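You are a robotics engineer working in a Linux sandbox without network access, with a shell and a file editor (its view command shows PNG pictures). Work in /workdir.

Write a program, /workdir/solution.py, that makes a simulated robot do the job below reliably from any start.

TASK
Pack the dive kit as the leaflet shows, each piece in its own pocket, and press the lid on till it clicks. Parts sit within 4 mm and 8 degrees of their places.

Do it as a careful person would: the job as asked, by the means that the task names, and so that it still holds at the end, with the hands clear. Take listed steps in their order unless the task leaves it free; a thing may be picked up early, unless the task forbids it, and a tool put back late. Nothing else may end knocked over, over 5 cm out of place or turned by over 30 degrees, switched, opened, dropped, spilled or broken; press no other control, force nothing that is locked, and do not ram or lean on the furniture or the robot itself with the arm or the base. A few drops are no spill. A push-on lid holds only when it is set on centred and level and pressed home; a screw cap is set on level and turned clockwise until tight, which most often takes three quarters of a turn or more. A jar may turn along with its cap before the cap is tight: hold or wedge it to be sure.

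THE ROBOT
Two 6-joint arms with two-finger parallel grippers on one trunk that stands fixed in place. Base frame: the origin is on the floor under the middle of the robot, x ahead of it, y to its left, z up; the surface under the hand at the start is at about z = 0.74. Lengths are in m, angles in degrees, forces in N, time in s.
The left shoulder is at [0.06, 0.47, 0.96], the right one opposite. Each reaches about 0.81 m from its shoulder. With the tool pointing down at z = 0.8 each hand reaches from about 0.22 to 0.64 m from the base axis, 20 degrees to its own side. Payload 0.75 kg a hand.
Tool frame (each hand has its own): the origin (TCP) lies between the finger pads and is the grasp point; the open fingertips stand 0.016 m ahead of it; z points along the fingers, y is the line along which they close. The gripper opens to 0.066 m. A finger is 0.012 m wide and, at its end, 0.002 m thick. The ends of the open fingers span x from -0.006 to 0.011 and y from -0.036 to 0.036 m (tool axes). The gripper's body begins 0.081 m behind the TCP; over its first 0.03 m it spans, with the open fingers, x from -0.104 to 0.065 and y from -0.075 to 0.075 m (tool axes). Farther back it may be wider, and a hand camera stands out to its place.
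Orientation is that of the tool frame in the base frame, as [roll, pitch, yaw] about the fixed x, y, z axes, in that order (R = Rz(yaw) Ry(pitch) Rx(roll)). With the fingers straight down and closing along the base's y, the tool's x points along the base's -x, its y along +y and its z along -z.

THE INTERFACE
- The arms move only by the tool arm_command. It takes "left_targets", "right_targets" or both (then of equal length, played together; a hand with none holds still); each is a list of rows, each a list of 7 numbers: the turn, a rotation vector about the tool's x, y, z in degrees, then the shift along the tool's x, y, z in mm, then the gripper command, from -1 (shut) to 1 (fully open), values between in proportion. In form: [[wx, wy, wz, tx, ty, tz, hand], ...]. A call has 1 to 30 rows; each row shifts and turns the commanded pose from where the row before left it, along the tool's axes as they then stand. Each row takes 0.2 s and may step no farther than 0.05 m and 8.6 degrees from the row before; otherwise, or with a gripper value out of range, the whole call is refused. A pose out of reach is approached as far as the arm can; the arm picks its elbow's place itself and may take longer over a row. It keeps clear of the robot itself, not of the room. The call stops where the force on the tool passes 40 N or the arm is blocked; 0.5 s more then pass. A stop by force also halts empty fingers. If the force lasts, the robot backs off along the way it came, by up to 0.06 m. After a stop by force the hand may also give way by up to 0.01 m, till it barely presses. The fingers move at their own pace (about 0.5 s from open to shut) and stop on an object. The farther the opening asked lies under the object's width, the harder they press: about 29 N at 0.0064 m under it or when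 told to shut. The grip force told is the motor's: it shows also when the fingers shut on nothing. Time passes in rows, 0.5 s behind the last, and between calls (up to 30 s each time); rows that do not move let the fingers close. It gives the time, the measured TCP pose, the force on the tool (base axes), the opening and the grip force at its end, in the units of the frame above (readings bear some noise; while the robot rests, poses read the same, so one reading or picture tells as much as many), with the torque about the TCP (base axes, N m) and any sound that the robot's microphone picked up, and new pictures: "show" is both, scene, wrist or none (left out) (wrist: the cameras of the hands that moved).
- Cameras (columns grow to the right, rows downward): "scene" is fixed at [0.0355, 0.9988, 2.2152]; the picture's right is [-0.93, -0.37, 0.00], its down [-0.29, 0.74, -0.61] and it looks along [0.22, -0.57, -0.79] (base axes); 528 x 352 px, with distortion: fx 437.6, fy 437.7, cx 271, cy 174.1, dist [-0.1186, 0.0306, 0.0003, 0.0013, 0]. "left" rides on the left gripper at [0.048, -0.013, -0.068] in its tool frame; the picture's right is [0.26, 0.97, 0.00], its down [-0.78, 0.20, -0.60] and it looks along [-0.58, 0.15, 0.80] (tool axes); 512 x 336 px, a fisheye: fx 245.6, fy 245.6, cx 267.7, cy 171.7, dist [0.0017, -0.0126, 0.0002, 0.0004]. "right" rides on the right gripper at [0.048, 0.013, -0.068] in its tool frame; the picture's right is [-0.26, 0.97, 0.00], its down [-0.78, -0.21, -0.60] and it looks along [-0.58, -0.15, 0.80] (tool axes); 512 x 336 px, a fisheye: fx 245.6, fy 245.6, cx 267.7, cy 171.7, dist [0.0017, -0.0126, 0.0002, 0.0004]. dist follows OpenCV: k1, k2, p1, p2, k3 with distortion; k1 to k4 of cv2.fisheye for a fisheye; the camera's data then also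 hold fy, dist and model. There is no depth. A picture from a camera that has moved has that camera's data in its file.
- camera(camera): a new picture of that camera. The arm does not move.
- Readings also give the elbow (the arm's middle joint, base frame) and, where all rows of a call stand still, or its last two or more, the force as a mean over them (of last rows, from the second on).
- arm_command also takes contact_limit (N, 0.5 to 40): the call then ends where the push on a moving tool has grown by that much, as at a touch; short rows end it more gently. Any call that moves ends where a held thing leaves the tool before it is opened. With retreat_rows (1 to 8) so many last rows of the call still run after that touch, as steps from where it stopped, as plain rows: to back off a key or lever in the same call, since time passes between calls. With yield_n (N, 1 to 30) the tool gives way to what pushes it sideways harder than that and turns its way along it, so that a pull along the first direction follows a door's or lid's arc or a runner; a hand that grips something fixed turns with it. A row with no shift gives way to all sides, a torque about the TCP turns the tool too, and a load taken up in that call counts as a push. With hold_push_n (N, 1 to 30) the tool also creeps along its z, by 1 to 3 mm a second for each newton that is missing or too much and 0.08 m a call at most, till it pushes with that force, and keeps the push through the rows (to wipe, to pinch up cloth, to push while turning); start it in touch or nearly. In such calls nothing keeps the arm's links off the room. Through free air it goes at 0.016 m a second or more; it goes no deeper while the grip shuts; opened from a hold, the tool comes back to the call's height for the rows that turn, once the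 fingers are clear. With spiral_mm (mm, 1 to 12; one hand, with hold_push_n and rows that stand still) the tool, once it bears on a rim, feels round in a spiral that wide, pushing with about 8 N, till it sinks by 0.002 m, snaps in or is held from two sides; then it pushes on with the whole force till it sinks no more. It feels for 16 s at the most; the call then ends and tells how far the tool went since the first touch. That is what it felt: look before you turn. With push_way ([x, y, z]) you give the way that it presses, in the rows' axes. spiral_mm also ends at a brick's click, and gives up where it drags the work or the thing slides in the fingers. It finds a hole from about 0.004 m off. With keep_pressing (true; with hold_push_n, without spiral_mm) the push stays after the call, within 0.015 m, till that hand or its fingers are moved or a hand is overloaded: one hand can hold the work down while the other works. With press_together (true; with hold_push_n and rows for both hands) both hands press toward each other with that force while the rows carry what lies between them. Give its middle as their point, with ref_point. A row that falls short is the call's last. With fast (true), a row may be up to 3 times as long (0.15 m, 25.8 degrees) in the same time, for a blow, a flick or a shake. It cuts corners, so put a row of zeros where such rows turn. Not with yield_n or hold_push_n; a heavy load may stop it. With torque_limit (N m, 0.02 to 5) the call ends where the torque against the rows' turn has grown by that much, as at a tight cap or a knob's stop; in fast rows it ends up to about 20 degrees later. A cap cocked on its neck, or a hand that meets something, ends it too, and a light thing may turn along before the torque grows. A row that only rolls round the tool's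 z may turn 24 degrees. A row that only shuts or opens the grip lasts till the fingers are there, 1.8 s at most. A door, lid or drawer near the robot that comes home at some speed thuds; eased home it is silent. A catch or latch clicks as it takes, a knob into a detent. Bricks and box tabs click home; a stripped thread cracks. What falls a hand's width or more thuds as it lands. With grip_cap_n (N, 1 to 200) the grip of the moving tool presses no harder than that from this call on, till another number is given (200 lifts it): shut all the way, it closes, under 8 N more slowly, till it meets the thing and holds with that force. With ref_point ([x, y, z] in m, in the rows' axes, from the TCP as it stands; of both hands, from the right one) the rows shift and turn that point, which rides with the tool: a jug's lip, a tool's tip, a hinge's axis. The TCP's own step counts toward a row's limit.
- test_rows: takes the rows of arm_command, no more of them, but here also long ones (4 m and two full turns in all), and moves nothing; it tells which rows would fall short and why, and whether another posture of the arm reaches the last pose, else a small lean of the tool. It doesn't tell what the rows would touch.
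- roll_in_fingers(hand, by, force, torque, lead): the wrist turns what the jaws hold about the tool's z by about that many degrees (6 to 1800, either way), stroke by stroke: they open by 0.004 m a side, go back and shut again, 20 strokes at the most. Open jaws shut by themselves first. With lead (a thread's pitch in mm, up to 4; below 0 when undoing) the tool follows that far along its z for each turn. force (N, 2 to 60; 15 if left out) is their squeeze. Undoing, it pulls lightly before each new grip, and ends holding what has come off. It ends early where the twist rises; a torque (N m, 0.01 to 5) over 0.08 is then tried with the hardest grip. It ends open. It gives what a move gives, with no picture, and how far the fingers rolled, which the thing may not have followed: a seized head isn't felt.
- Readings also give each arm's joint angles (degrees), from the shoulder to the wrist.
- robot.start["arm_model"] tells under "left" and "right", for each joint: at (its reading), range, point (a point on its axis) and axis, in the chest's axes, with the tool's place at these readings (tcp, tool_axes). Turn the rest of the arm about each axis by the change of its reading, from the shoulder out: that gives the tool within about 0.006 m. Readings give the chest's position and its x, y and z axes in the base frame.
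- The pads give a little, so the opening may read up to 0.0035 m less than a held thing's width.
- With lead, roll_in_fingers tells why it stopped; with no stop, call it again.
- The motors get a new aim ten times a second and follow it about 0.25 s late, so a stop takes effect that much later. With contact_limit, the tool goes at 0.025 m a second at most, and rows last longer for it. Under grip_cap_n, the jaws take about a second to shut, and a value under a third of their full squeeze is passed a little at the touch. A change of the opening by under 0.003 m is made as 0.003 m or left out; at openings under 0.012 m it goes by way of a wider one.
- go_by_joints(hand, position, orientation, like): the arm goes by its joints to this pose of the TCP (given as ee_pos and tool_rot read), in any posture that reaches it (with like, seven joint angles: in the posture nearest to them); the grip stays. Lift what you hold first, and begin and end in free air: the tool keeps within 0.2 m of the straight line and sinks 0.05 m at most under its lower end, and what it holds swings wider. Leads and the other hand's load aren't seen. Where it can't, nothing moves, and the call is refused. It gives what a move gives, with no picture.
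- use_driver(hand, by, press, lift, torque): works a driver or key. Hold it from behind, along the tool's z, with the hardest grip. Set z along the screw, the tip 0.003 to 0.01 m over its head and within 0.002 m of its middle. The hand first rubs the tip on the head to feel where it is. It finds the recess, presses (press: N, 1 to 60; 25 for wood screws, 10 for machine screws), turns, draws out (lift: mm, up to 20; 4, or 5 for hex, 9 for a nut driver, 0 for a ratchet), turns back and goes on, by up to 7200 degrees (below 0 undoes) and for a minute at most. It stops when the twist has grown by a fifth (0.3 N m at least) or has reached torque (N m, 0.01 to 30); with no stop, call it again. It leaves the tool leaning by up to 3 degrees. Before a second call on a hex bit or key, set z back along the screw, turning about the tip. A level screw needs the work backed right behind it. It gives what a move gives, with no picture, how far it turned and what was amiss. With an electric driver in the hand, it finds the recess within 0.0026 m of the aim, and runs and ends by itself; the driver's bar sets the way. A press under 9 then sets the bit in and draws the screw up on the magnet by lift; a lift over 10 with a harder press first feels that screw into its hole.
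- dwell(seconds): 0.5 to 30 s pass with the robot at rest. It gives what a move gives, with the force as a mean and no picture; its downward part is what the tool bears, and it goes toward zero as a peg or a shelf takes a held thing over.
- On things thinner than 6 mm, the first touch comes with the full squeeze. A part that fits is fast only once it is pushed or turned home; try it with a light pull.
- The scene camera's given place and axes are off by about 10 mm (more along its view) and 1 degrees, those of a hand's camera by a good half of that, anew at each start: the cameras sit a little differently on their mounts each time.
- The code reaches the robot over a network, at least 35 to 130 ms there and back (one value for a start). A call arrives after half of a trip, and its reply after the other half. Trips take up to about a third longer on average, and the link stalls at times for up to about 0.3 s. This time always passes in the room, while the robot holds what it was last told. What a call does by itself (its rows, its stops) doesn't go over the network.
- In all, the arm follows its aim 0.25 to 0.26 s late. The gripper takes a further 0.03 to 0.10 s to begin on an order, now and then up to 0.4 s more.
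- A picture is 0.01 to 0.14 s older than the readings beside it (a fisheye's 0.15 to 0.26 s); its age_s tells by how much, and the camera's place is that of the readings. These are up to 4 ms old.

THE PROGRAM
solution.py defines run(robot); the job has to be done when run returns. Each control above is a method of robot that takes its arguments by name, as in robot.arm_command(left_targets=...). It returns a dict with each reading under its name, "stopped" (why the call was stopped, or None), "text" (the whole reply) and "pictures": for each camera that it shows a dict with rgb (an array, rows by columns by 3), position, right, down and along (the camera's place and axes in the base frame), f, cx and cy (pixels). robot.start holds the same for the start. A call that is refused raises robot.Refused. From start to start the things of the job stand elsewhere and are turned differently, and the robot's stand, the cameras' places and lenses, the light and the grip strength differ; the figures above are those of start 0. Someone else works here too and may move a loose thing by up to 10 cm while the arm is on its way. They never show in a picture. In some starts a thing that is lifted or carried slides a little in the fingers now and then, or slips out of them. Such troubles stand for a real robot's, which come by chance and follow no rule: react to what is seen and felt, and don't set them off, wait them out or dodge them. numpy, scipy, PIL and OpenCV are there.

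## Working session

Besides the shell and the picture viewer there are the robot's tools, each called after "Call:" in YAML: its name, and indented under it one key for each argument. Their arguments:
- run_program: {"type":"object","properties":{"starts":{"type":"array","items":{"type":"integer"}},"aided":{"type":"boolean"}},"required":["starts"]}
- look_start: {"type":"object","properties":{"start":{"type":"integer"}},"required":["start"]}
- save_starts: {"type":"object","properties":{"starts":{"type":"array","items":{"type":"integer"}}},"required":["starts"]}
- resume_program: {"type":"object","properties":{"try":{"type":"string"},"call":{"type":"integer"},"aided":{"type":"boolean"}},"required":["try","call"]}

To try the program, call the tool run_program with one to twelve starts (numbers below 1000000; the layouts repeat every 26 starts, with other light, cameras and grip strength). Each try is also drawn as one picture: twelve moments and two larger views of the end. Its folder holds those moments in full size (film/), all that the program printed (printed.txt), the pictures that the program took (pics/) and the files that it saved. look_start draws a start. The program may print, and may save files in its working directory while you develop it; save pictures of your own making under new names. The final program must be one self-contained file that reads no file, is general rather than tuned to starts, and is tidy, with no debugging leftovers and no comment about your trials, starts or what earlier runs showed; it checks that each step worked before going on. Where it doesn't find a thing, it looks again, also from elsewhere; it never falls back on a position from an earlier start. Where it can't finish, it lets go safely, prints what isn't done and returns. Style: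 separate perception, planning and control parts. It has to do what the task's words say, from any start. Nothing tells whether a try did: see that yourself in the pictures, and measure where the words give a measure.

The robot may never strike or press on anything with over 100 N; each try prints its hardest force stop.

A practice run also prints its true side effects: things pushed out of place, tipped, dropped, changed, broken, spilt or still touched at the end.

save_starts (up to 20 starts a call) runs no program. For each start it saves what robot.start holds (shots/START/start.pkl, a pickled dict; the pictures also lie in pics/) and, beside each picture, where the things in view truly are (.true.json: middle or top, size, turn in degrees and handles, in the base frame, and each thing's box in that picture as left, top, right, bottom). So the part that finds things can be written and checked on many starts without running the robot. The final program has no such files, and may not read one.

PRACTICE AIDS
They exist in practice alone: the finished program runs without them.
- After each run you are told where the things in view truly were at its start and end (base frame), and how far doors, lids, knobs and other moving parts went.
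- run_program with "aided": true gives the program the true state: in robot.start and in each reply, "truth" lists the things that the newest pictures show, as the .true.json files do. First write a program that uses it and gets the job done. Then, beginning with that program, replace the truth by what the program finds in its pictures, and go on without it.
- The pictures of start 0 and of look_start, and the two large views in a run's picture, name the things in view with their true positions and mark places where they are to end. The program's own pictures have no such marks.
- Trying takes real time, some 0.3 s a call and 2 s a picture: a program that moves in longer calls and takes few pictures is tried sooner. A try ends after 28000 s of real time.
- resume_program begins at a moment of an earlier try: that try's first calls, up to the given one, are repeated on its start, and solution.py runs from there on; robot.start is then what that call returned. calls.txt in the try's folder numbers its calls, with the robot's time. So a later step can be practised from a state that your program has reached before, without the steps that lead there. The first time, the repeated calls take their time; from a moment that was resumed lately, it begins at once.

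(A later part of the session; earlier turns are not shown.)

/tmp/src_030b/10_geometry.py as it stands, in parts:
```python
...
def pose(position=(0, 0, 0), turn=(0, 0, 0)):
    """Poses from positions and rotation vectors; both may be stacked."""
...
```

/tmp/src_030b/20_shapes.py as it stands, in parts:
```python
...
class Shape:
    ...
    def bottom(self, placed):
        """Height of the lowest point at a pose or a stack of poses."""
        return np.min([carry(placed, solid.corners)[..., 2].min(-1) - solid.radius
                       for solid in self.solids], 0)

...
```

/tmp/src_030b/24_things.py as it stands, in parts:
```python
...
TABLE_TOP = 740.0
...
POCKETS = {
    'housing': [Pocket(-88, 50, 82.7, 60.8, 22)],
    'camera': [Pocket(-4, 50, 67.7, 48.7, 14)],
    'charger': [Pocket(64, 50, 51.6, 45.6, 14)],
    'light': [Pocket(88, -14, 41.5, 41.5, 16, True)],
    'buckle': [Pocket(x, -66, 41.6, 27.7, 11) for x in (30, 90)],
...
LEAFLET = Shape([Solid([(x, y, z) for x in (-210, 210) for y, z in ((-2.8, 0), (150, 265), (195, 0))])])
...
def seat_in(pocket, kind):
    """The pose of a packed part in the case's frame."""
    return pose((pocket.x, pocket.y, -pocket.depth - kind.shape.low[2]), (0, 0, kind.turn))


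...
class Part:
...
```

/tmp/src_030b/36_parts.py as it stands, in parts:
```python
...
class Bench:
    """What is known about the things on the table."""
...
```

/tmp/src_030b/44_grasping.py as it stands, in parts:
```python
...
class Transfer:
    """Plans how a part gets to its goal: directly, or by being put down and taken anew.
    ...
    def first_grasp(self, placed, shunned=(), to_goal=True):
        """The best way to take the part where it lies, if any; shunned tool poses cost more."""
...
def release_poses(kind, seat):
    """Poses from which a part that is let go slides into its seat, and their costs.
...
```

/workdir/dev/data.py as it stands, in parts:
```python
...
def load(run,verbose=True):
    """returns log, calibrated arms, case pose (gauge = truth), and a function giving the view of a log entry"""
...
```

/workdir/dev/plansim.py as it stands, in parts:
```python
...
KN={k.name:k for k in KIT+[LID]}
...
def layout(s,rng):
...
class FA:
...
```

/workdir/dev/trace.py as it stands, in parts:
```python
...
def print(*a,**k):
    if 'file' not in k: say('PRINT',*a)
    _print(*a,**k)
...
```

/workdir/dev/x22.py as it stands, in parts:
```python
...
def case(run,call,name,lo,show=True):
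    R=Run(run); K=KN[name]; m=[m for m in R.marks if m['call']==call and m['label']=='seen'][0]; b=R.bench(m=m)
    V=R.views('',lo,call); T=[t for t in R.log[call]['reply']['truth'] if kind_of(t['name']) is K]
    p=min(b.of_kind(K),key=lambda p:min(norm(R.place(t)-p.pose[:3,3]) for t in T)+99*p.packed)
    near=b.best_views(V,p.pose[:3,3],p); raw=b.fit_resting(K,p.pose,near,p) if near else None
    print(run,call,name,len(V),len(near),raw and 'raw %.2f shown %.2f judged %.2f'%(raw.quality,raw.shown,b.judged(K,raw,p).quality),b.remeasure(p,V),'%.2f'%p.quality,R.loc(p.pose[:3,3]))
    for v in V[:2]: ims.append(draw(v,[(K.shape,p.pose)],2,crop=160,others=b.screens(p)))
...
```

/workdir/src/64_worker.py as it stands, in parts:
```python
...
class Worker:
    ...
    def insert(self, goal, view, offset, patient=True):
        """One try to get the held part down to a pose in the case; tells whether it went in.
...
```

```bash
cd /workdir; cat src/44_grasping.py; cat src/40_motion.py
```

```text
# ======================================================================
# Planning: grasps, and regrasps by way of the work board
# ======================================================================

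LIFT = 35.0             # a hand comes and goes straight from this far above its grasp
FINGER_ROOM = 8.0       # the fingers open by this much more than the part's width
SKEW_ROOM = 14.0        # and by this much more again where they come at it askew


@dataclass
class Grasps(Columns):
    """Poses of the tool in a part's frame, with the widths held and how poor the holds are."""
    tool: np.ndarray
    width: np.ndarray
    cost: np.ndarray
    spare: np.ndarray       # how far the fingertips may stray along the part's axes and still hold

    def __len__(self):
        return len(self.cost)

    def skewed(self, shape, axis, angle):
        """The same, turned about an axis through the fingertips and opened wider to make up for it."""
        if not angle:
            return self
        tool = nudge(self.tool @ pose(TIP), (0, 0, 0, *(angle * axis))) @ pose(-TIP)
        square, askew = self.tool[:, :3, 1], tool[:, :3, 1]
        stray = np.abs(askew / dot(askew, square)[:, None] - square) * self.width[:, None] / 2
        width = self.width + SKEW_ROOM
        good = (stray <= self.spare).all(1)
        good[good] = hand_clearance(tool[good], width[good], [(shape, np.eye(4))]) > 2.0
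        return Grasps(tool, width, np.where(good, self.cost + 0.4 * abs(angle), np.inf), self.spare)


def opening_for(width):
    return min(width + FINGER_ROOM, FULL_OPENING)


def hand_clearance(tools, widths, obstacles, enough=12.0):
    """clearance for hands that are open for grasps of various widths."""
    result = np.empty(len(tools))
    for width in np.unique(widths):
        chosen = np.flatnonzero(widths == width)
        for some in np.array_split(chosen, len(chosen) // 500 + 1):
            result[some] = clearance(tools[some], gripper_balls(opening_for(width)), obstacles, enough)
    return result


def tip_places(low, high):
    """Where along one side of a grip the fingertips may go."""
    middle, half = (low + high) / 2, (high - low) / 2
    if half < 4:
        places = [half / 2]
    elif half < 25:
        places = [half - inset for inset in (4.5, 7, 10, 14) if inset < half - 1]
    else:
        places = [offset for offset in (10, 17, 24) if offset <= half - 7]
    return middle + np.array([0.0, *places, *np.negative(places)])


def grasps_at(grip, shape):
    """The grasps at a grip in which nothing of the hand but the fingers' ends meets the part."""
    low, high = np.array(grip.low, float), np.array(grip.high, float)
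    across = np.eye(3)[grip.axis]
    tips = np.array(list(itertools.product(*(
        [grip.middle[axis]] if axis == grip.axis else tip_places(low[axis], high[axis])
        for axis in range(3)))))
    flat = across == 0
    insets = np.minimum(tips - low, high - tips)
    inset, spare = insets[:, flat].min(1), np.maximum(insets - 3, 0.5)
    lever = norm((tips * flat)[:, :2])
    found = []
    for angle, roll in itertools.product(range(0, 360, 5), (0, 180)):
        facing = about(across, angle) @ frame(np.roll(across, 1), across) @ about(Z_AXIS, roll)
        way = facing[:3, 2][flat]
        behind = np.where(way > 0, low[flat], high[flat]) - tips[:, flat]
        depth = np.abs(behind / (way + 1e-9)).min(1)
        cost = grip.cost + 2 * ramp(depth, 14, 3) ** 2 + ramp(inset, 8, 3) + 0.06 * lever
        widths = np.full(len(tips), float(grip.width))
        found.append(Grasps(pose(tips) @ facing @ pose(-TIP), widths, cost, spare)[depth < 20])
    grasps = Grasps.join(found)
    return grasps[hand_clearance(grasps.tool, grasps.width, [(shape, np.eye(4))]) > grip.room]


def posture_cost(kinematics, tools):
    """How awkward it is for an arm to work at the tool poses; infinite where it cannot."""
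    joints = kinematics.joints(tools)
    margin = kinematics.margin(joints)
    good = (margin > 1.0) & (np.abs(joints[:, 3]) < 110) & (tools[:, 2, 2] < -0.4)
    good[good] = kinematics.margin(kinematics.joints(raised(tools[good], LIFT))) > 0
    cost = (2 * ramp(margin, 12, 2) ** 2 + 4 * ramp(margin, 3.5, 1) + 2 * ramp(joints[:, 4], 30, 8) ** 2
            + ramp(joints[:, 2], 55, 25) + 4 * ramp(joints[:, 2], 42, 22) ** 2
            + ramp(np.abs(joints[:, 3]), 50, 110) + (1 + tools[:, 2, 2]))
    for denied in kinematics.denied:
        cost += 10 * ramp(np.abs(joints - denied).max(1), 25, 10)
    return np.where(good, cost, np.inf)


def crowding_cost(room):
    return np.where(room > 1.0, 2.5 * ramp(room, 5, 1) ** 2 + 0.5 * ramp(room, 12, 4), np.inf)


@dataclass
class Pickup:
    arm: object
    tool: np.ndarray        # where the tool goes, in the part's frame
    width: float
    opening: float
    skew: float             # about the vertical, from a square grasp to this one


class Transfer:
    """Plans how a part gets to its goal: directly, or by being put down and taken anew.

    The goal is a stack of acceptable poses of the part, each with a cost.
    """

    REGRASP = 7.0
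    SKEWS = (0, 8, -8, 15, -15, 22, -22, 30, -30)
    SPOTS = [(x, -146) for x in (-70, -30, 0, 30, 60, 90, 130, 180, 250)] + [(200, -100), (310, -100)]
    LID_SPOTS = [(x, y) for x in (-270, -330) for y in (-90, -30)]

    def __init__(self, part, goals, goal_costs, arms, bench):
        kind = part.kind
        self.kind, self.arms, self.obstacles = kind, arms, bench.obstacles(part)
        self.goals, self.goal_costs = goals, goal_costs
        self.grasps = Grasps.join(grasps_at(grip, kind.shape) for grip in kind.grips)
        self.finish = [self.at_poses(arm, goals, goal_costs, self.grasps)[0] for arm in arms]
        self.sites, self.site_rests = self.free_sites(bench.frame, bench.blocked)
        self.site_costs = np.where(self.site_rests < kind.usual_rests, 0.0, 3.0) + self.REGRASP
        self.to_go = self.onward(self.finish)
        self.widenings = 0

    def free_sites(self, case, blocked):
        """Poses in which the part can lie on the board clear of everything, and their rests."""
        sites, rests = [], []
        others = [(body, placed) for body, placed in self.obstacles if body not in (TABLE, BOARD)]
        for index, rest in enumerate(self.kind.rests):
            period = 360 / self.kind.folds if abs(rest[2, 2]) > 0.9 else 360
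            turned = about(Z_AXIS, np.arange(0, period, 15)) @ rest
            height = BOARD_TOP - FOAM_TOP - self.kind.shape.bottom(rest)
            spots = self.LID_SPOTS if self.kind is LID else self.SPOTS
            poses = np.concatenate([case @ pose((x, y, height)) @ turned for x, y in spots])
            free = poses[clearance(poses, self.kind.shape.balls, others, 12.0) > 8.0]
            for place in blocked:
                free = free[norm(free[:, :2, 3] - place[:2]) > 20]
            sites.append(free)
            rests.append(np.full(len(free), index))
        return np.concatenate(sites), np.concatenate(rests)

    def at_poses(self, arm, poses, costs, grasps):
        """For each grasp, the least cost of having the part at one of the poses, and which one."""
        tools = (poses[:, None] @ grasps.tool).reshape(-1, 4, 4)
        total = np.full(len(tools), np.inf)
        downward = tools[:, 2, 2] < -0.4
        total[downward] = posture_cost(arm.kinematics, tools[downward])
        total = total.reshape(len(poses), -1) + costs[:, None]
        tools = tools.reshape(len(poses), -1, 4, 4)
        return self.least_clear(total, lambda rows, columns: (tools[rows, columns], grasps.width[columns]))

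    def least_clear(self, costs, hands):
        """Least cost and its row for each column, checking only the likely rows for collisions."""
        best, best_rows = np.full(costs.shape[1], np.inf), np.zeros(costs.shape[1], int)
        for done in range(len(costs)):
            columns = np.flatnonzero(costs.min(0) < best)
            if not len(columns) or (done >= 5 and done * len(columns) > 600):
                break
            rows = costs[:, columns].argmin(0)
            room = hand_clearance(*hands(rows, columns), self.obstacles)
            total = costs[rows, columns] + crowding_cost(room)
            costs[rows, columns] = np.inf
            better = total < best[columns]
            best[columns[better]], best_rows[columns[better]] = total[better], rows[better]
        return best, best_rows

    def at_sites(self, arm, grasps):
        """Posture costs and twins for all sites (rows) and grasps (columns)."""
        costs = np.full((len(self.sites), len(grasps)), np.inf, np.float32)
        twins = np.zeros(costs.shape, np.int8)
        for rest in np.unique(self.site_rests):
            rows = np.flatnonzero(self.site_rests == rest)
            for index, twin in enumerate(self.kind.twins):
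                tools = self.sites[rows[0]] @ twin @ grasps.tool
                columns = np.flatnonzero((tools[:, 2, 2] < -0.4) & (np.abs(tools[:, 2, 1]) < 0.25))
                room = hand_clearance(tools[columns], grasps.width[columns],
                                      [(TABLE, pose((0, 0, FOAM_TOP + BOARD_TOP - TABLE_TOP)))])
                columns = columns[room > 1.0]
                tools = (self.sites[rows, None] @ (twin @ grasps.tool[columns])).reshape(-1, 4, 4)
                cost = posture_cost(arm.kinematics, tools) + 8 * np.abs(tools[:, 2, 1])
                block = np.ix_(rows, columns)
                cost = cost.reshape(len(rows), len(columns))
                twins[block] = np.where(cost < costs[block], index, twins[block])
                costs[block] = np.minimum(cost, costs[block])
        return costs, twins

    def site_hands(self, grasps, twins, sites, chosen):
        poses = self.sites[sites] @ self.kind.twins[twins[sites, chosen]]
        return poses @ grasps.tool[chosen], grasps.width[chosen]

    def onward(self, holding):
        """Cost to go from lying at each site, given that from each arm's each grasp."""
        result = np.full(len(self.sites), np.inf)
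        for arm, onward in zip(self.arms, holding):
            useful = np.isfinite(onward)
            grasps = self.grasps[useful]
            costs, twins = self.at_sites(arm, grasps)
            result = np.minimum(result, self.least_clear(
                (costs + grasps.cost + onward[useful]).T,
                lambda chosen, sites: self.site_hands(grasps, twins, sites, chosen))[0])
        return result + self.site_costs

    def by_sites(self, arm, grasps):
        """For each grasp, the cost to go by way of its best site, and the part's pose there."""
        costs, twins = self.at_sites(arm, grasps)
        best, sites = self.least_clear(costs + self.to_go[:, None],
                                       lambda sites, chosen: self.site_hands(grasps, twins, sites, chosen))
        return best, self.sites[sites] @ self.kind.twins[twins[sites, np.arange(len(grasps))]]

    def widen(self):
        """Allow for one more regrasp; False once that has been done often enough."""
        self.widenings += 1
        if self.widenings > 3 or not np.isfinite(self.to_go).any():
            return False
        some = np.arange(len(self.grasps))[self.grasps.cost < np.quantile(self.grasps.cost, 0.6)]
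        holding = [np.full(len(self.grasps), np.inf) for _ in self.arms]
        for arm, costs in zip(self.arms, holding):
            costs[some] = self.by_sites(arm, self.grasps[some])[0]
        self.to_go = np.minimum(self.to_go, self.onward(holding))
        return True

    def first_grasp(self, placed, shunned=(), to_goal=True):
        """The best way to take the part where it lies, if any; shunned tool poses cost more."""
        best, least = None, np.inf
        poses = placed @ self.kind.twins
        for skew in self.SKEWS:
            if least < 0.4 * abs(skew) + self.REGRASP + 3:
                break
            grasps = self.grasps.skewed(self.kind.shape, placed[2, :3], skew)
            for arm, finish in zip(self.arms, self.finish):
                costs, twins = self.at_poses(arm, poses, np.zeros(len(poses)), grasps)
                tools = poses[twins] @ grasps.tool
                costs += grasps.cost + 3 * np.abs(tools[:, 2, 1])
                for tool in shunned:
                    costs += 3 * ramp(gap(tool, tools)[1], 25, 5)
                chosen = np.flatnonzero(np.isfinite(costs))
                if not len(chosen):
                    continue
                onward = self.by_sites(arm, self.grasps[chosen])[0]
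                if to_goal and not skew:
                    onward = np.minimum(finish[chosen], onward)
                costs = costs[chosen] + onward
                if costs.min() < least:
                    least, index = costs.min(), chosen[costs.argmin()]
                    best = Pickup(arm, inverse(placed) @ tools[index], self.grasps.width[index],
                                  opening_for(grasps.width[index]), skew)
        return self.first_grasp(placed, shunned, to_goal) if best is None and self.widen() else best

    def next_place(self, arm, grasp, width, to_goal=True):
        """The pose to bring the part to from a grasp, if any, and whether that is a goal."""
        held = Grasps(grasp[None], np.array([width]), np.zeros(1), np.zeros((1, 3)))
        (direct,), (goal,) = self.at_poses(arm, self.goals, self.goal_costs, held)
        (indirect,), (site,) = self.by_sites(arm, held)
        if to_goal and direct < indirect:
            return self.goals[goal], True
        if np.isfinite(indirect):
            return site, False
        return self.next_place(arm, grasp, width, to_goal) if self.widen() else (None, False)


def release_poses(kind, seat):
    """Poses from which a part that is let go slides into its seat, and their costs.

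    A thin end is kept off the pocket's floor, where it would stick and leave the part leaning.
    """
    depth = FOAM_TOP - kind.shape.bottom(seat)
    drops = [4] if kind.lead else [0] if kind is LID else [drop for drop in (0, 3, 6, 9) if drop < depth - 5]
    tilts = (0, -4, 4, -7, 7, -10, 10) if 42 < kind.shape.size[1] < 100 else (0,)
    foot = pose((0, 0, kind.shape.low[2]))
    poses, costs = [], []
    for drop, tilt in itertools.product(drops, tilts):
        tilted = seat @ foot @ about(X_AXIS, tilt) @ inverse(foot)
        poses.append(raised(tilted, kind.shape.bottom(seat) + drop - kind.shape.bottom(tilted)) @ kind.twins)
        costs += [0.15 * drop + 0.3 * abs(tilt)] * kind.folds
    return np.concatenate(poses), np.array(costs)


def squared_up(grasp, planned):
    """A grasp as reached, after the shutting fingers have centred the part and turned it square."""
    x, _, z, lean, swing, _ = twist_between(np.eye(4), inverse(planned @ pose(TIP)) @ grasp @ pose(TIP))
    return planned @ pose(TIP) @ pose((x, 0, z), (np.clip(lean, -3, 3), swing, 0)) @ pose(-TIP)


# ======================================================================
# Planning: clearance, routes and viewpoints
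# ======================================================================

POINTING_DOWN = frame(-X_AXIS, Y_AXIS)


def clearance(tools, balls, obstacles, enough=60.0):
    """For each tool pose, the least distance between the balls and the obstacles."""
    centres, radii = balls
    points = carry(tools, centres)
    low, high = points.min((0, 1)), points.max((0, 1))
    result = np.full(len(tools), enough)
    for body, placed in obstacles:
        origin = placed[:3, 3]
        if norm(origin - np.clip(origin, low, high)) < body.extent + radii.max() + enough:
            distance = body.distance((points - origin) @ placed[:3, :3]) - radii
            result = np.minimum(result, distance.min(1))
    return result


def tool_line(kinematics, start, end, step=8.0):
    """Joint values that take the tool along a straight line from start (left out) to end."""
    twist = twist_between(start, end)
    count = int(max(norm(twist[:3]) / step, norm(twist[3:]) / 4)) + 1
    return kinematics.joints(nudge(start, np.outer(np.arange(1, count + 1) / count, twist)))


DETOURS = sorted((np.array([waist, -lift, fold, 0, 0, 0]) for waist in (0, -6, 6, -12, 12)
                  for lift, fold in ((0, 0), (3, 0), (6, 0), (10, 0), (15, 0), (16, 14), (26, 22))),
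                 key=lambda detour: np.abs(detour).sum())


def climb(kinematics, joints, balls, obstacles, wanted):
    """Joint values from a pose straight up until there is room, as far as the arm reaches."""
    tools = raised(kinematics.tool(joints), np.arange(0, 85, 14))
    path = np.vstack([joints, kinematics.joints(tools[1:])])
    reached = 1 + np.cumprod(kinematics.margin(path[1:]) > 0).sum()
    room = clearance(tools[:reached], balls, obstacles, wanted)
    return path[:np.argmax(room > room.max() - 2) + 1]


def crossing(kinematics, start, end, balls, obstacles, wanted):
    """A path in joint space, start left out, that bends up and aside enough to keep its distance."""
    ends = kinematics.tool(np.array([start, end]))
    distance, angle = gap(*ends)
    rows = int(max(distance / 30, angle / 6, np.abs(end - start).max() / 7)) + 1
    share = np.linspace(0, 1, 3 * rows + 1)[1:]
    line = start + np.outer(share, end - start)
    bulge = ramp(np.minimum(share, 1 - share), 0, max(0.25, 1.5 / rows))
    needed = np.minimum(wanted, np.interp(share, (0, 1), clearance(ends, balls, obstacles)) - 3 + 10 * bulge)
    best, best_spare = line, -np.inf
    for detour in DETOURS:
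        path = line + np.outer(bulge, detour)
        if kinematics.margin(path).min() < min(0, kinematics.margin(line).min()):
            continue
        spare = (clearance(kinematics.tool(path), balls, obstacles) - needed).min()
        if spare > best_spare + 0.5:
            best, best_spare = path, spare
        if spare >= 0:
            break
    return best[2::3]


def plan_route(kinematics, start, end, balls, obstacles, wanted=25.0):
    """Joint values, a row apart, that lead up, across and down."""
    up, down = (climb(kinematics, joints, balls, obstacles, wanted) for joints in (start, end))
    return np.vstack([up[1:], crossing(kinematics, up[-1], down[-1], balls, obstacles, wanted), down[-2::-1]])


def tool_orientations(tilts=(15, 30, 45)):
    leans = [np.eye(4)] + [about(Z_AXIS, way) @ about(Y_AXIS, -tilt) @ about(Z_AXIS, -way)
                           for tilt in tilts for way in range(0, 360, 45)]
    return np.array([lean @ about(Z_AXIS, yaw) @ POINTING_DOWN
                     for lean in leans for yaw in range(0, 360, 20)])


ORIENTATIONS = tool_orientations()


def viewpoints(arm, target, distance, obstacles, room, angle=20.0):
    """Joint values from which the camera has the target at a distance, just ahead of the fingertips.

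    The angle is measured from the tool's axis towards the fingers.
    """
    sight = about(Y_AXIS, -angle)[:3, 2]
    tools = ORIENTATIONS.copy()
    tools[:, :3, 3] = target - tools[:, :3, :3] @ (arm.mount[:3, 3] + distance * sight)
    joints = arm.kinematics.joints(tools)
    good = ((arm.kinematics.margin(joints) > 7) & (np.abs(joints[:, 3]) < 80) & (np.abs(joints[:, 5]) < 135)
            & (tools[:, 2, :3] @ sight < -0.5))
    if good.any():
        good[good] = clearance(tools[good], gripper_balls(FULL_OPENING), obstacles, room + 1) > room
    return joints[good]


def most_varied(features, count, first=0):
    """Indices of rows that lie as far from each other as may be."""
    chosen = [first]
    while len(chosen) < min(count, len(features)):
        chosen.append(np.min([norm(features - features[index]) for index in chosen], 0).argmax())
    return chosen


def covering_views(arm, points, targets, distance, obstacles, count, eyes=()):
    """Joint values for views of some targets that show all the points, from other places than eyes."""
    joints = np.vstack([viewpoints(arm, target, farther * distance, obstacles, 33.0)
                        for target in targets for farther in ((1,) if len(targets) > 3 else (1, 1.25, 1.6))])
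    cameras = arm.kinematics.tool(joints) @ arm.mount
    seen = carry(inverse(cameras), points)
    shown = (arm.lens.within(arm.lens.pixels(seen), arm.clear_pixels(FULL_OPENING))
             * ramp(norm(seen), 2 * distance, 0.8 * distance))
    handy = 1 - 0.002 * np.abs(joints - arm.joints).max(1)
    unseen, eyes, chosen = np.ones(len(points)), list(eyes), []
    while len(chosen) < min(count, len(joints)):
        fresh = np.prod([ramp(norm(cameras[:, :3, 3] - eye), -10, 0.8 * distance) for eye in eyes], 0)
        chosen.append((shown @ unseen * handy * fresh).argmax())
        eyes.append(cameras[chosen[-1], :3, 3])
        unseen *= 1 - 0.6 * shown[chosen[-1]]
    return joints[chosen]
```

```bash
cd /workdir; cat src/24_things.py; sed -n 95,174p src/10_geometry.py
```

```text
# ======================================================================
# Models: the case and the kit
# ======================================================================

TABLE_TOP = 740.0
BOARD_TOP = 748.0

# The case's frame lies on the foam: x to the right as in the leaflet, y away from the robot.
FOAM_TOP = 788.0
FOAM = rectangle(269.2, 179.6)


@dataclass(frozen=True)
class Pocket:
    x: float
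    y: float
    width: float
    length: float
    depth: float
    round: bool = False

    def holds(self, points):
        """Whether points, in the case's frame, lie over the pocket."""
        reach = (self.width / 2 + 1, self.length / 2 + 1)
        return (np.abs(points[..., :2] - (self.x, self.y)) < reach).all(-1)

    def edges(self):
        if self.round:
            return [painted(circle(self.width, self.x, self.y), 0, DARK, outside=True, step=3)]
        outline = rectangle(self.width, self.length, self.x, self.y)
        mouth = (self.x, self.y, self.width / 2, self.length / 2, 0)
        rim = painted(outline, 0, DARK, outside=True, step=4)
        floor = painted(outline, -self.depth, DARK, outside=True, floor=mouth, step=6)
        return [rim, floor] if self.width > 20 else [rim]


POCKETS = {
    'housing': [Pocket(-88, 50, 82.7, 60.8, 22)],
    'camera': [Pocket(-4, 50, 67.7, 48.7, 14)],
    'charger': [Pocket(64, 50, 51.6, 45.6, 14)],
    'light': [Pocket(88, -14, 41.5, 41.5, 16, True)],
    'buckle': [Pocket(x, -66, 41.6, 27.7, 11) for x in (30, 90)],
    'float': [Pocket(-68, -66, 111.7, 30.1, 15)],
    'red filter': [Pocket(-115, -14, 11.4, 53.5, 28)],
    'purple filter': [Pocket(-87, -14, 11.4, 53.5, 28)],
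    'orange filter': [Pocket(-59, -14, 11.4, 53.5, 28)],
    'screw': [Pocket(118, y, 11, 11, 27, True) for y in (68, 30)],
    'battery': [Pocket(x, -14, 12.5, 33.5, 19) for x in (-22, 6, 34)],
}


CASE = Shape([box(286, 196, BOARD_TOP - FOAM_TOP, 0)])
CASE.edges = Edges.join([painted(FOAM, 0, DARK, step=6)] + [
    edges for pockets in POCKETS.values() for pocket in pockets for edges in pocket.edges()])

# The fixture that the case sits in and the furniture around it, in the case's frame.
TABLE = box(3000, 3000, -500, TABLE_TOP - FOAM_TOP)
BOARD = box(880, 330, TABLE_TOP - FOAM_TOP, BOARD_TOP - FOAM_TOP, x=50, y=-18)
CRADLE = box(304, 214, BOARD_TOP - FOAM_TOP, -24)
RACK = box(210, 70, BOARD_TOP - FOAM_TOP, -24, x=293, y=-10)
SCREW_BLOCK = box(80, 34, BOARD_TOP - FOAM_TOP, -18, x=435, y=-74)
SIDE_WALL = box(400, 3000, -500, 1000, x=870)
SLOTS = ([Pocket(x, -10, 13, 55, 12) for x in (210, 240, 270)]
         + [Pocket(x, -10, 14, 35, 12) for x in (315, 345, 375)])
TABLE_SPAN = np.array([(-470.0, -215.0), (660.0, 360.0)])

# The room that the robot keeps about its own trunk, in the base frame.
TRUNK = box(344, 3000, 0, 2000)

# The leaflet's stand, from the middle of its foot, and the room left for it until it is found.
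LEAFLET = Shape([Solid([(x, y, z) for x in (-210, 210) for y, z in ((-2.8, 0), (150, 265), (195, 0))])])
LEAFLET.edges = painted(rectangle(420, 300, 0, 150), 0, WHITE, pose((0, 0, 5), (60, 0, 0)), step=10)
LEAFLET_ROOM = Solid([(x, y, z) for x in (-260, 330)
                      for y, z in ((135, -48), (285, 220), (520, 220), (520, -48))])


@dataclass(frozen=True)
class Grip:
    """A block of a part whose two faces across an axis the fingers may take."""
    low: tuple
    high: tuple
    axis: int
    cost: float = 0.0
    room: float = 1.5       # the least distance of the open fingers from the rest of the part

    @property
    def middle(self):
        return np.mean([self.low, self.high], 0)

    @property
    def width(self):
        return self.high[self.axis] - self.low[self.axis]


UPRIGHT, UPSIDE_DOWN = np.eye(4), about(X_AXIS, 180)
ON_SIDE = [about(X_AXIS, 90), about(X_AXIS, -90)]
ON_END = [about(Y_AXIS, 90), about(Y_AXIS, -90)]
ROUND = 24
LENS_GRIP_COST = 9.0


@dataclass(eq=False)
class Kind:
    """A kind of part. Its frame lies in its middle, with z up as it sits in its pocket."""
    name: str
    tone: int
    shape: Shape
    grips: list
    folds: int              # it looks the same after this fraction of a turn about its z
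    rests: list             # ways to lie on a flat top, the usual ones first
    usual_rests: int = 1
    turn: float = 0.0       # about z, from the case's frame to the packed part's
    lead: float = 0.0       # length of a thin end that enters the pocket ahead of the snug part
    probes: tuple = (12,)   # heights over a top at which it tells best from the shadows there
    flips: tuple = ()       # turns after which only its markings tell the difference
    contacts: float = 0.0   # length of a row of gold contacts along the middle of its underside
    faint: float = 0.0      # share of its outline that is lost where it mirrors its surroundings
    weight: float = 0.0     # in N, where it is enough to bend the arm

    @property
    def twins(self):
        return about(Z_AXIS, np.arange(self.folds) * 360 / self.folds)

    def nearest_up(self, placed, usual=False):
        """Of the part's axes that point up in some rest, or some usual one, the steepest at a pose."""
        rests = self.rests[:self.usual_rests] if usual else self.rests
        ups = np.array([rest[2, :3] for rest in rests]) @ np.swapaxes(self.twins[:, :3, :3], 1, 2)
        ups = ups.reshape(-1, 3) @ placed[:3, :3].T
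        return ups[ups[:, 2].argmax()]


def housing():
    latch = painted(rectangle(21.8, 21.4, 0, -5.4), 40.2, DARK, frame(-Y_AXIS, Z_AXIS))
    ring = painted(circle(23.4, 15.2), 19.7, DARK, outside=True)
    shape = Shape([box(80.4, 58.3, -20, 11, SILVER, 5.7), box(33.5, 33.5, 6, 19.7, DARK, 4.2, 15.2)],
                  [ring, latch])
    grips = [Grip((-37, -29, -17), (37, 29, 9), 1), Grip((-37, -26, -20), (-6, 26, 11), 2, 2),
             Grip((-1.5, -7, 11), (31.9, 7, 17.4), 0, LENS_GRIP_COST, -0.5)]
    rests = [UPRIGHT, *ON_END, *ON_SIDE, UPSIDE_DOWN, about(Y_AXIS, -13) @ UPSIDE_DOWN]
    return Kind('housing', SILVER, shape, grips, 1, rests, probes=(36, 20), faint=0.07)


def action_camera():
    rings = [painted(circle(23.4, 15, -4.1), 15.8, DARK, outside=True),
             painted(circle(18.4, 15, -4.1), 15.8, DARK)]
    shape = Shape([box(65.7, 45.7, -15.5, 9.6, DARK, 3.5), box(26.7, 26.7, 7, 15.8, DARK, 2.2, 15, -4.1)],
                  rings)
    grips = [Grip((-31, -23, -14), (31, 23, 8), 1), Grip((-31, -21, -15.5), (-3, 21, 9.5), 2, 2),
             Grip((1.7, -8, 9.4), (28.3, 2, 15), 0, LENS_GRIP_COST, -0.7)]
    rests = [UPRIGHT, *ON_END, *ON_SIDE, about(Y_AXIS, -10) @ UPSIDE_DOWN]
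    return Kind('camera', DARK, shape, grips, 1, rests, probes=(20,))


def charger():
    slots = [painted(rectangle(33.6, 11.6, 0, y), 14, DARK) for y in (9, -9)]
    grips = [Grip((-23, -22, -12), (23, 22, 12), 1), Grip((-25, -20, -12), (25, 20, 12), 0)]
    return Kind('charger', WHITE, Shape([box(50, 44, -14, 14, WHITE, 4.1)], slots), grips, 2,
                [UPRIGHT, ON_SIDE[0], ON_END[0], UPSIDE_DOWN], probes=(22,), flips=(UPSIDE_DOWN,))


def dive_light():
    shape = Shape([cylinder(39.6, -15, 14.3, GREEN, 1.5, sides=32)],
                  [painted(circle(32.4, sides=32), 15, GREEN, outside=True)])
    return Kind('light', GREEN, shape, [Grip((-4, -20, -14), (4, 20, 13.5), 1)], ROUND,
                [UPRIGHT, ON_SIDE[0], UPSIDE_DOWN], flips=(UPSIDE_DOWN,))


def buckle():
    prongs = [box(15.2, 2.9, -1.5, 12.6, BLUE, 0.8, 0, y) for y in (-6.35, 0, 6.35)]
    grips = [Grip((-7.5, -7.8, -1), (7.5, 7.8, 12.6), 1), Grip((-7.6, -7.8, -1), (7.6, 7.8, 12.6), 0, 0.5),
             Grip((-19, -13, -13), (19, 13, -0.5), 1), Grip((-20, -12, -13), (20, 12, -0.5), 0)]
    return Kind('buckle', BLUE, Shape([box(39.6, 25.6, -13, -0.4, BLUE, 1.9), *prongs]), grips, 2,
                [UPRIGHT, ON_SIDE[0], ON_END[0], UPSIDE_DOWN])


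def dive_float():
    bands = Edges.join([painted(rectangle(4.5, 14, x), 14, DARK, about(X_AXIS, roll))
                        for x in (-30, 30) for roll in range(0, 360, 90)])
    shape = Shape([box(109.5, 27.5, -14, 14, YELLOW, 6.6)], [bands[np.abs(bands.tangent[:, 0]) < 0.5]])
    return Kind('float', YELLOW, shape, [Grip((-50, -14, -11), (50, 14, 11), 1)], 2, [UPRIGHT])


def colour_filter(name, tone):
    grips = [Grip((-25, -5, -21), (25, 5, 21), 1), Grip((-26, -5, -21), (26, 5, 21), 0, 1)]
    return Kind(name, tone, Shape([box(51.5, 9.7, -22, 22, tone, 2.1)]), grips, 2,
                [UPRIGHT, ON_SIDE[0], ON_END[0]], turn=90)


def knob_screw():
    shape = Shape([cylinder(25.2, 9.8, 22.5, DARK, 2.3), cylinder(9.5, -6, 10.3, DARK, 0.3, sides=16),
                   cylinder(4.5, -22, -5.5, ANY, 0.3, sides=12)], step=2)
    return Kind('screw', DARK, shape, [Grip((-5, -12.5, 9.8), (5, 12.5, 22.5), 1)], ROUND,
                [ON_SIDE[0], UPSIDE_DOWN, about(X_AXIS, 72)], usual_rests=3, lead=16)


def battery():
    labels = [painted(rectangle(26.6, 19.4, 0, -3.9), 5.45, DARK, frame(way * X_AXIS, Z_AXIS))
              for way in (1, -1)]
    grips = [Grip((-15.5, -5.5, -16.5), (15.5, 5.5, 16.5), 1),
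             Grip((-16, -5.5, -16.5), (16, 5.5, 16.5), 0, 1)]
    return Kind('battery', WHITE, Shape([box(31.8, 10.9, -17, 16.9, WHITE, 1.2)], labels), grips, 2,
                [UPRIGHT, ON_SIDE[0], ON_END[0], UPSIDE_DOWN], usual_rests=2, turn=90, probes=(12, 30),
                flips=(*ON_END, UPSIDE_DOWN), contacts=10)


LID_PLATE = 7.5                 # the top of the lid's plate, in the lid's frame
LID_SEAT = pose((0, 0, 25))     # the lid as it lies on the case, before it is pressed home


def clear_lid():
    handle = [box(95.3, 15.6, 20, 31, DARK, 2.3)] + [box(11.6, 15.6, 3, 22, DARK, 2.3, x) for x in (-42, 42)]
    gasket = ([box(250, 1.8, -30.5, -25.2, DIM, 0.85, 0, y) for y in (98, -98)]
              + [box(1.8, 160, -30.5, -25.2, DIM, 0.85, x) for x in (143, -143)])
    shape = Shape([*handle, *gasket, box(286, 196, -31, LID_PLATE, CLEAR)])
    edges = shape.edges
    edges.crisp[:] = False
    sparse = np.arange(len(edges.point)) % 3 == 0
    shape.edges = edges[((edges.tone == DARK) & (edges.point[:, 2] > 8)) | ((edges.tone == DIM) & sparse)]
    return Kind('lid', DARK, shape, [Grip((-28, -7.8, 20), (28, 7.8, 31), 1)], 2, [UPRIGHT],
                probes=(58,), weight=4.5)


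# The kit in the leaflet's order.
KIT = [housing(), action_camera(), charger(), dive_light(), buckle(), dive_float(),
       colour_filter('red filter', RED), colour_filter('purple filter', PURPLE),
       colour_filter('orange filter', ORANGE), battery(), knob_screw()]
LID = clear_lid()


def seat_in(pocket, kind):
    """The pose of a packed part in the case's frame."""
    return pose((pocket.x, pocket.y, -pocket.depth - kind.shape.low[2]), (0, 0, kind.turn))


@dataclass(eq=False)
class Part:
    kind: Kind
    pose: np.ndarray
    packed: bool = False
    quality: float = 1.0    # of the last fit to a picture

def heading(v):
    return np.degrees(np.arctan2(v[..., 1], v[..., 0]))


def spread(*sigmas, axes=np.eye(4)):
    """Information matrix of a twist whose errors along and about some axes are independent."""
    turn = np.kron(np.eye(2), axes[:3, :3])
    return turn / np.square(sigmas) @ turn.T


class Kinematics:
    """One arm: the ideal chain that the readings follow, and its calibrated true counterpart."""

    ELBOW = np.array([59.55, 0.0, 300.0])
    FOREARM, HAND = 300.0, 200.0
    LOWEST = np.array([-170.0, -60.0, 17.0, -125.0, 7.0, -170.0])
    HIGHEST = np.array([170.0, 70.4, 165.0, 125.0, 106.0, 170.0])

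    def __init__(self, side):
        self.sign = 1.0 if side == 'right' else -1.0
        self.shoulder = np.array([60.0, -470.0 * self.sign, 960.0])
        self.axes = np.array([self.sign * Z_AXIS, Y_AXIS, Y_AXIS,
                              self.sign * Z_AXIS, Y_AXIS, self.sign * Z_AXIS])
        self.links = pose([self.shoulder, (0, 0, 0), self.ELBOW,
                           (0, 0, self.FOREARM), (0, 0, 0), (0, 0, 0)])
        self.offsets = np.zeros(6)
        self.stand = np.eye(4)
        self.flange = np.eye(4)
        self.denied = []    # joint values that the robot would not go to

    def chain(self, joints):
        """Ideal frames of the six joints and of the tool."""
        frames, current = [], np.eye(4)
        for index, (link, axis) in enumerate(zip(self.links, self.axes)):
            current = current @ link @ about(axis, joints[..., index])
            frames.append(current)
        return frames + [current @ pose((0, 0, self.HAND))]

    def ideal_tool(self, joints):
        return self.chain(joints)[-1]

    def ideal_joints(self, tool):
        """Elbow-up, wrist-down solution; NaN where the wrist is out of reach."""
        wrist = tool[..., :3, 3] - self.HAND * tool[..., :3, 2] - self.shoulder
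        upper, crook = norm(self.ELBOW), np.arctan2(self.ELBOW[0], self.ELBOW[2])
        cosine = (dot(wrist, wrist) - upper ** 2 - self.FOREARM ** 2) / (2 * upper * self.FOREARM)
        bend = np.arccos(np.where(np.abs(cosine) <= 1.0, cosine, np.nan))
        waist = np.arctan2(wrist[..., 1], wrist[..., 0])
        lift = (np.arctan2(norm(wrist[..., :2]), wrist[..., 2])
                - np.arctan2(self.FOREARM * np.sin(bend), upper + self.FOREARM * np.cos(bend)))
        pitch = lift + bend
        out = np.stack([np.cos(waist), np.sin(waist), 0 * waist], -1)
        cos, sin = np.cos(pitch)[..., None], np.sin(pitch)[..., None]
        forearm = np.stack([cos * out - sin * Z_AXIS, np.cross(Z_AXIS, out),
                            sin * out + cos * Z_AXIS], -2)
        hand = forearm @ tool[..., :3, :3]
        return np.degrees(np.stack([
            self.sign * waist, lift - crook, bend + crook,
            self.sign * np.arctan2(hand[..., 1, 2], hand[..., 0, 2]),
            np.arccos(np.clip(hand[..., 2, 2], -1.0, 1.0)),
            self.sign * np.arctan2(hand[..., 2, 1], -hand[..., 2, 0])], -1))

    def tool(self, joints):
        return self.stand @ self.ideal_tool(joints + self.offsets) @ self.flange

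    def joints(self, tool):
        return self.ideal_joints(inverse(self.stand) @ tool @ inverse(self.flange)) - self.offsets

    def jacobian(self, joints):
        """Twist of the tool for one degree of each joint."""
        frames = self.chain(joints + self.offsets)
        axes = np.array([T[:3, :3] @ axis for T, axis in zip(frames, self.axes)])
        levers = frames[-1][:3, 3] - np.array([T[:3, 3] for T in frames[:-1]])
        return np.vstack([np.radians(np.cross(axes, levers)).T, axes.T])

    def margin(self, joints):
        """Degrees left to the nearest joint limit; negative where out of reach."""
        room = np.minimum(joints - self.LOWEST, self.HIGHEST - joints).min(-1)
        return np.nan_to_num(room, nan=-99.0)
```

```bash
cd /workdir/dev; cat data.py | head -40; ls; python - <<'EOF'
import json,glob
for d in sorted(glob.glob('/workdir/shots/*'),key=lambda s:int(s.split('/')[-1])):
    T={}
    for f in glob.glob(d+'/pics/*.true.json'):
        j=json.load(open(f)); j=j if isinstance(j,list) else j.get('things',j)
        for t in j: T[t['name']]=t
    if d.endswith('/12'): print([(n,t.get('centre',t.get('middle')),t.get('turn')) for n,t in T.items()])
EOF
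```

```text
import sys; sys.path.insert(0,'/workdir/dev')
from lib import *
class FakeRobot:
    def __init__(s,start): s.start=start
def load(run,verbose=True):
    """returns log, calibrated arms, case pose (gauge = truth), and a function giving the view of a log entry"""
    log=pickle.load(open(f'/workdir/runs/{run}/log.pkl','rb')); st=log[0]['reply']; arms={h:Arm(FakeRobot(st),h) for h in ('left','right')}
    red=np.array([t for t in st['truth'] if t['name']=='red filter'][0]['centre'])*1000; case=pose((red[0]+10,red[1]+240,FOAM_TOP),(0,0,-90))
    def pics(tag,h): return [l for l in log[1:] if l['tag'].startswith(tag) and h in l['reply'].get('pictures',{})]
    def view(l,h): arms[h].read(l['reply']); return arms[h].view()
    for h,a in arms.items():
        nom=a.mount; q=0; a.mount=find_mount(a.lens,a.mount,[(l['reply']['pictures'][h]['rgb'],l['reply'][h+'_gripper_width']*1000) for l in pics('finger',h)])
        Q=[]
        for l in pics('case',h):
            v=view(l,h); f=acquire_case(v,case); Q.append(f.quality)
            if f.quality>0.6: a.sightings.append(Sighting(v,f))
        if verbose: print(h,'mount',twist_between(nom,a.mount),round(q,2),'case',np.array(Q))
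    _,m=calibrate(list(arms.values()),case)
    if verbose: print('misfit',m); [print(h,a.kinematics.offsets,twist_between(pose(a.kinematics.shoulder),a.kinematics.stand@pose(a.kinematics.shoulder)),twist_between(np.eye(4),a.kinematics.flange)) for h,a in arms.items()]
    return log,arms,case,pics,view
def topview(v,z,x0=250,x1=850,y0=-750,y1=100,cell=1.0):
    X,Y=np.meshgrid(np.arange(x1,x0,-cell),np.arange(y1,y0,-cell),indexing='ij'); px=v.pixels(np.dstack([X,Y,0*X+z]).reshape(-1,3)).reshape(X.shape+(2,))
    im=cv2.remap(bgr(v),px.astype(np.float32),None,cv2.INTER_CUBIC); im[~v.usable(px)]=0
    for x in range(-1000,1000,50):
        r=int((x1-x)/cell); c=int((y1-x)/cell); cv2.line(im,(0,r),(12,r),(0,255,255)); cv2.line(im,(c,0),(c,12),(0,255,255))
        cv2.putText(im,str(x),(14,r+4),0,0.35,(0,0,255)); cv2.putText(im,str(x),(c-14,24),0,0.35,(0,0,255))
    return im
def views():
    D=pickle.load(open('/workdir/dev/views.pkl','rb'))
    for d in D.values():
        for v in d['survey']+d['lid']+d['case']+[v for t,V in d['parts'] for v in V]: v.colour=v.colour.astype(np.float32)
    return D
def crop(v,p,size,px=300):
    """pinhole re-rendering looking at p, z up"""
    e=v.camera[:3,3]; z=unit(p-e); x=unit(np.cross(z,Z_AXIS)); y=np.cross(z,x); g=np.linspace(-size/2,size/2,px)
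    P=p+g[None,:,None]*x+g[:,None,None]*y; u=v.pixels(P.reshape(-1,3)).reshape(px,px,2).astype(np.float32)
    return cv2.remap((np.clip(v.colour[...,::-1]/1.55,0,1)**0.7*255).astype(np.uint8),u,None,cv2.INTER_CUBIC)
def face(v,P,origin,ex,ey,w,h,sc=5):
    g=np.arange(-w/2,w/2,1/sc); k=np.arange(h/2,-h/2,-1/sc); X=np.array(origin)+g[None,:,None]*np.array(ex)+k[:,None,None]*np.array(ey)
    u=v.pixels(carry(P,X.reshape(-1,3))).reshape(X.shape[:2]+(2,)).astype(np.float32)
base.py
build.sh
build_exp.sh
cam.py
carve.py
caseba.py
caseba2.py
common.py
data.py
e1.py
e10.py
e11.py
e12.py
e13.py
e14.py
e15.py
e16.py
e2.py
e3.py
e4.py
e5.py
e6.py
e7.py
e8.py
e9.py
ecommon.py
ed.py
ends.py
errm.py
fing.pkl
fing0.py
fing1.py
fing2.py
fric.pkl
kin.py
lib.py
mkviews.py
mont.py
odd.sh
p1.py
p10.py
p11.py
p12.py
p13.py
p14.py
p15.py
p16.py
p2.py
p3.py
p4.py
p5.py
p6.py
p7.py
p8.py
p9.py
picrun.py
plansim.py
plot.py
pm.py
rec.py
replay.py
sets.py
shapefit.py
shapes_float.pkl
shapes_housing.pkl
steps.pkl
surveyonly.py
t1.py
t10.py
t11.py
t12.py
t13.py
t14.py
t15.py
t16.py
t17.py
t18.py
t19.py
t2.py
t20.py
t21.py
t22.py
t23.py
t3.py
t4.py
t5.py
t6.py
t7.py
t8.py
t9.py
trace.py
u1.py
u10.py
u11.py
u12.py
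u13.py
u14.py
u15.py
u16.py
u2.py
u3.py
u4.py
u5.py
u6.py
u7.py
u8.py
u9.py
v1.py
v2.py
v3.py
v4.py
v5.py
v6.py
views.pkl
w1.py
w2.py
w3.py
w4.py
w5.py
w6.py
w7.py
w8.py
x1.py
x10.py
x11.py
x12.py
x13.py
x14.py
x15.py
x16.py
x17.py
x2.py
x20.py
x21.py
x22.py
x23.py
x24.py
x25.py
x26.py
x27.py
x28.py
x29.py
x3.py
x30.py
x4.py
x5.py
x6.py
x7.py
x8.py
x9.py
[('silver housing', [0.652, -0.239, 0.768], None), ('kit camera', [0.748, -0.33, 0.755], None), ('twin charger', [0.591, -0.442, 0.762], None), ('yellow float', [0.351, 0.002, 0.762], None), ('green dive light', [0.405, -0.295, 0.763], None), ('blue buckle', [0.341, -0.263, 0.761], None), ('red filter', [0.5, -0.26, 0.774], None), ('purple filter', [0.5, -0.29, 0.774], None), ('orange filter', [0.5, -0.23, 0.774], None), ('white battery', [0.5, -0.395, 0.769], None), ('black knob screw', [0.379, -0.564, 0.762], None), ('clear case lid', [0.475, 0.251, 0.779], None)]
```

```bash
cd /workdir/dev; cat plansim.py; python - <<'EOF'
import json,glob,numpy as np
P={}
for d in sorted(glob.glob('/workdir/shots/*'),key=lambda s:int(s.split('/')[-1])):
    T={}
    for f in glob.glob(d+'/pics/*.true.json'):
        j=json.load(open(f)); j=j if isinstance(j,list) else j.get('things',j)
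        for t in j: T[(t['name'],tuple(t['centre']))]=t
    for (n,c),t in T.items():
        r=min(np.hypot(c[0]-.06,c[1]+.47),np.hypot(c[0]-.06,c[1]-.47)); P.setdefault(n,[]).append((round(r,3),int(d.split('/')[-1]),c))
for n,v in P.items(): v.sort(); print(n,len(v),v[0][:2],v[len(v)//2][0],v[-2][:2],v[-1])
print(t)
EOF
```

```text
import sys; sys.path.insert(0,'dev')
from data import *
KN={k.name:k for k in KIT+[LID]}
def kind_of(name): return [k for n,k in KN.items() if n in name and not (n=='light' and 'dive' not in name)][0]
def layout(s,rng):
    T=[]; on=False
    for l in open('/workdir/alltrue.txt'):
        if l.startswith('---'): on=int(l.split()[-1])==s; continue
        if on and 'holder' not in l and '[' in l:
            name=l[:l.index('[')].strip(); c=np.array(eval(l[l.index('['):l.index(']')+1]))*1000; yaw=float(l.split('yaw')[1].split()[0]); tilt=float(l.split('tilt')[1].split()[0]); z=eval(l.split(' z ')[1].split('size')[0])
            k=kind_of(name); P=pose(c,(0,0,yaw))
            if tilt>150: P=P@UPSIDE_DOWN
            elif tilt>60:
                P=P@about(X_AXIS,tilt) if k.name=='screw' or z[1]-z[0]<0.02 else P@about(Y_AXIS,tilt)
            elif tilt>0:
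                d=[(abs(c[0]-x),v) for x,v in ((327,-X_AXIS),(658,X_AXIS))]+[(abs(c[1]+460),-Y_AXIS),(abs(c[1]-420),Y_AXIS)]
                red=None; T.append([k,P,tilt]); continue
            T.append([k,P,0])
    red=[P for k,P,_ in T if k.name=='red filter'][0][:3,3]; case=pose((red[0]+10,red[1]+240,FOAM_TOP),(0,0,-90)); parts=[]
    for k,P,t in T:
        if t:
            c=P[:3,3]-[red[0]-500,red[1]+210,0]; v=min([(abs(c[0]-327),-X_AXIS),(abs(c[0]-658),X_AXIS),(abs(c[1]+460),-Y_AXIS),(abs(c[1]-420),Y_AXIS)],key=lambda a:a[0])[1]
            P=nudge(P,np.r_[0,0,0,np.cross(Z_AXIS,v)*t])
        parts.append(Part(k,P))
    return case,parts
class FA:
    def __init__(s,side,rng): s.side=side; s.kinematics=Kinematics(side); s.kinematics.offsets=rng.normal(0,2,6)
def describe(arm,tool):
    q=arm.kinematics.joints(tool); return '%s t%2.0f m%2.0f e%2.0f'%(arm.side[0],angle_between(tool[:3,2],-Z_AXIS),arm.kinematics.margin(q),q[2])
def simulate(s,only=None,leaf=(90,222,0)):
    rng=np.random.default_rng(s); case,parts=layout(s%26,rng); arms=[FA(h,rng) for h in ('left','right')]; legs=0; t00=time.time()
    b=Bench(case); b.parts=parts; b.leaflet=(LEAFLET,case@pose((*leaf[:2],-48),(0,0,leaf[2])))
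    for kind in KIT+[LID]:
        for pocket in POCKETS.get(kind.name,[None]):
            seat=case@(seat_in(pocket,kind) if pocket else LID_SEAT)
            t0=time.time(); part=min([p for p in parts if p.kind is kind and not p.packed],key=lambda p:gap(p.pose,seat)[0])
            if only and not any(o in kind.name for o in only): part.pose=seat; part.packed=True; continue
            out=''
            for leg in range(5):
                tr=Transfer(part,*release_poses(kind,seat),arms,b); pk=tr.first_grasp(part.pose)
                if pk is None: out+=' NO GRASP'; break
                arm,g,w=pk.arm,pk.tool,pk.width; lean=abs(pk.skew)
                P,done=tr.next_place(arm,g,w,not pk.skew); legs+=1
                if P is None: out+=' NO PLACE'; break
                out+=' | %s%s w%2.0f tip%s > %s %s'%(describe(arm,part.pose@pk.tool),' LEAN%d'%round(lean) if lean>1 else '',w,carry(g,TIP).round(0).astype(int),describe(arm,P@g),'drop %.0f tilt %.0f'%(kind.shape.bottom(P)-kind.shape.bottom(seat),angle_between(P[:3,2],Z_AXIS)) if done else str(carry(inverse(case),P[:3,3])[:2].round(0))+'z%.0f'%P[2,2])
                part.pose=P
                if done: break
            print('%2d %-8s %4.1fs'%(s,kind.name[:8],time.time()-t0),out,flush=True); part.pose=seat; part.packed=True
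    if not only: print('   legs',legs,'time %.0f'%(time.time()-t00))
if __name__=='__main__':
    for s in eval(sys.argv[1]): simulate(s,sys.argv[2:])
silver housing 26 (np.float64(0.466), 23) 0.635 (np.float64(0.692), 3) (np.float64(0.702), 9, (0.694, -0.168, 0.768))
kit camera 26 (np.float64(0.327), 4) 0.574 (np.float64(0.708), 22) (np.float64(0.727), 23, (0.772, -0.325, 0.755))
twin charger 26 (np.float64(0.299), 14) 0.565 (np.float64(0.699), 11) (np.float64(0.73), 18, (0.769, -0.296, 0.754))
yellow float 26 (np.float64(0.305), 25) 0.412 (np.float64(0.551), 12) (np.float64(0.571), 9, (0.407, 0.017, 0.762))
green dive light 26 (np.float64(0.285), 13) 0.454 (np.float64(0.689), 15) (np.float64(0.692), 21, (0.751, -0.498, 0.755))
blue buckle 52 (np.float64(0.254), 13) 0.422 (np.float64(0.634), 4) (np.float64(0.672), 13, (0.719, -0.338, 0.753))
red filter 26 (np.float64(0.443), 8) 0.511 (np.float64(0.555), 16) (np.float64(0.555), 19, (0.55, -0.21, 0.774))
purple filter 26 (np.float64(0.43), 8) 0.496 (np.float64(0.541), 16) (np.float64(0.541), 19, (0.55, -0.24, 0.774))
orange filter 26 (np.float64(0.458), 8) 0.527 (np.float64(0.569), 16) (np.float64(0.569), 19, (0.55, -0.18, 0.774))
white battery 77 (np.float64(0.22), 17) 0.46 (np.float64(0.642), 19) (np.float64(0.668), 9, (0.725, -0.412, 0.745))
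black knob screw 52 (np.float64(0.27), 17) 0.471 (np.float64(0.724), 9) (np.float64(0.727), 20, (0.733, -0.195, 0.762))
clear case lid 26 (np.float64(0.395), 17) 0.469 (np.float64(0.584), 5) (np.float64(0.586), 16, (0.631, 0.338, 0.778))Traceback (most recent call last):
  File "<stdin>", line 10, in <module>
IndexError: list index out of range
```

```bash
cd /workdir; cat > dev/x31.py <<'EOF'
import sys; sys.path.insert(0,'dev')
from plansim import *
rng=np.random.default_rng(0); case,parts=layout(12,rng); arms=[FA(h,rng) for h in ('left','right')]
for a in arms: a.kinematics.offsets*=0
b=Bench(case); b.leaflet=(LEAFLET,case@pose((90,222,-48))); print(case[:3,3])
for name in sys.argv[1:]:
    kind=KN[name]; seat=case@seat_in(POCKETS[name][0],kind); b.parts=[]
    rest=kind.rests[1 if name=='battery' else 0]; part=Part(kind,np.eye(4)); tr=Transfer(part,*release_poses(kind,seat),arms,b); row=[]
    for yaw in range(0,180,15):
        lo,hi=640,880
        for _ in range(5):
            r=(lo+hi)/2; P=pose((60+r*np.cos(.1),-470+r*np.sin(.1),TABLE_TOP-kind.shape.bottom(rest)),(0,0,yaw+5.7))@rest
            if tr.first_grasp(P) is None: hi=r
            else: lo=r
        row.append(int(lo))
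    print(name,row,flush=True)
EOF
timeout 550 python dev/x31.py camera charger housing & timeout 550 python dev/x31.py screw battery buckle light; wait
```

```text
[510. -20. 788.]
screw [700, 700, 707, 722, 722, 730, 730, 730, 722, 722, 707, 700]
[510. -20. 788.]
camera [767, 767, 760, 745, 722, 730, 745, 745, 730, 737, 752, 760]
battery [640, 677, 707, 730, 745, 745, 745, 745, 745, 730, 707, 677]
charger [767, 760, 752, 737, 745, 760, 760, 760, 752, 737, 745, 760]
buckle [752, 752, 745, 745, 745, 752, 752, 752, 745, 745, 745, 752]
light [745, 745, 745, 745, 745, 745, 745, 745, 745, 745, 745, 745]
housing [775, 775, 752, 715, 715, 737, 752, 760, 737, 715, 745, 760]
```

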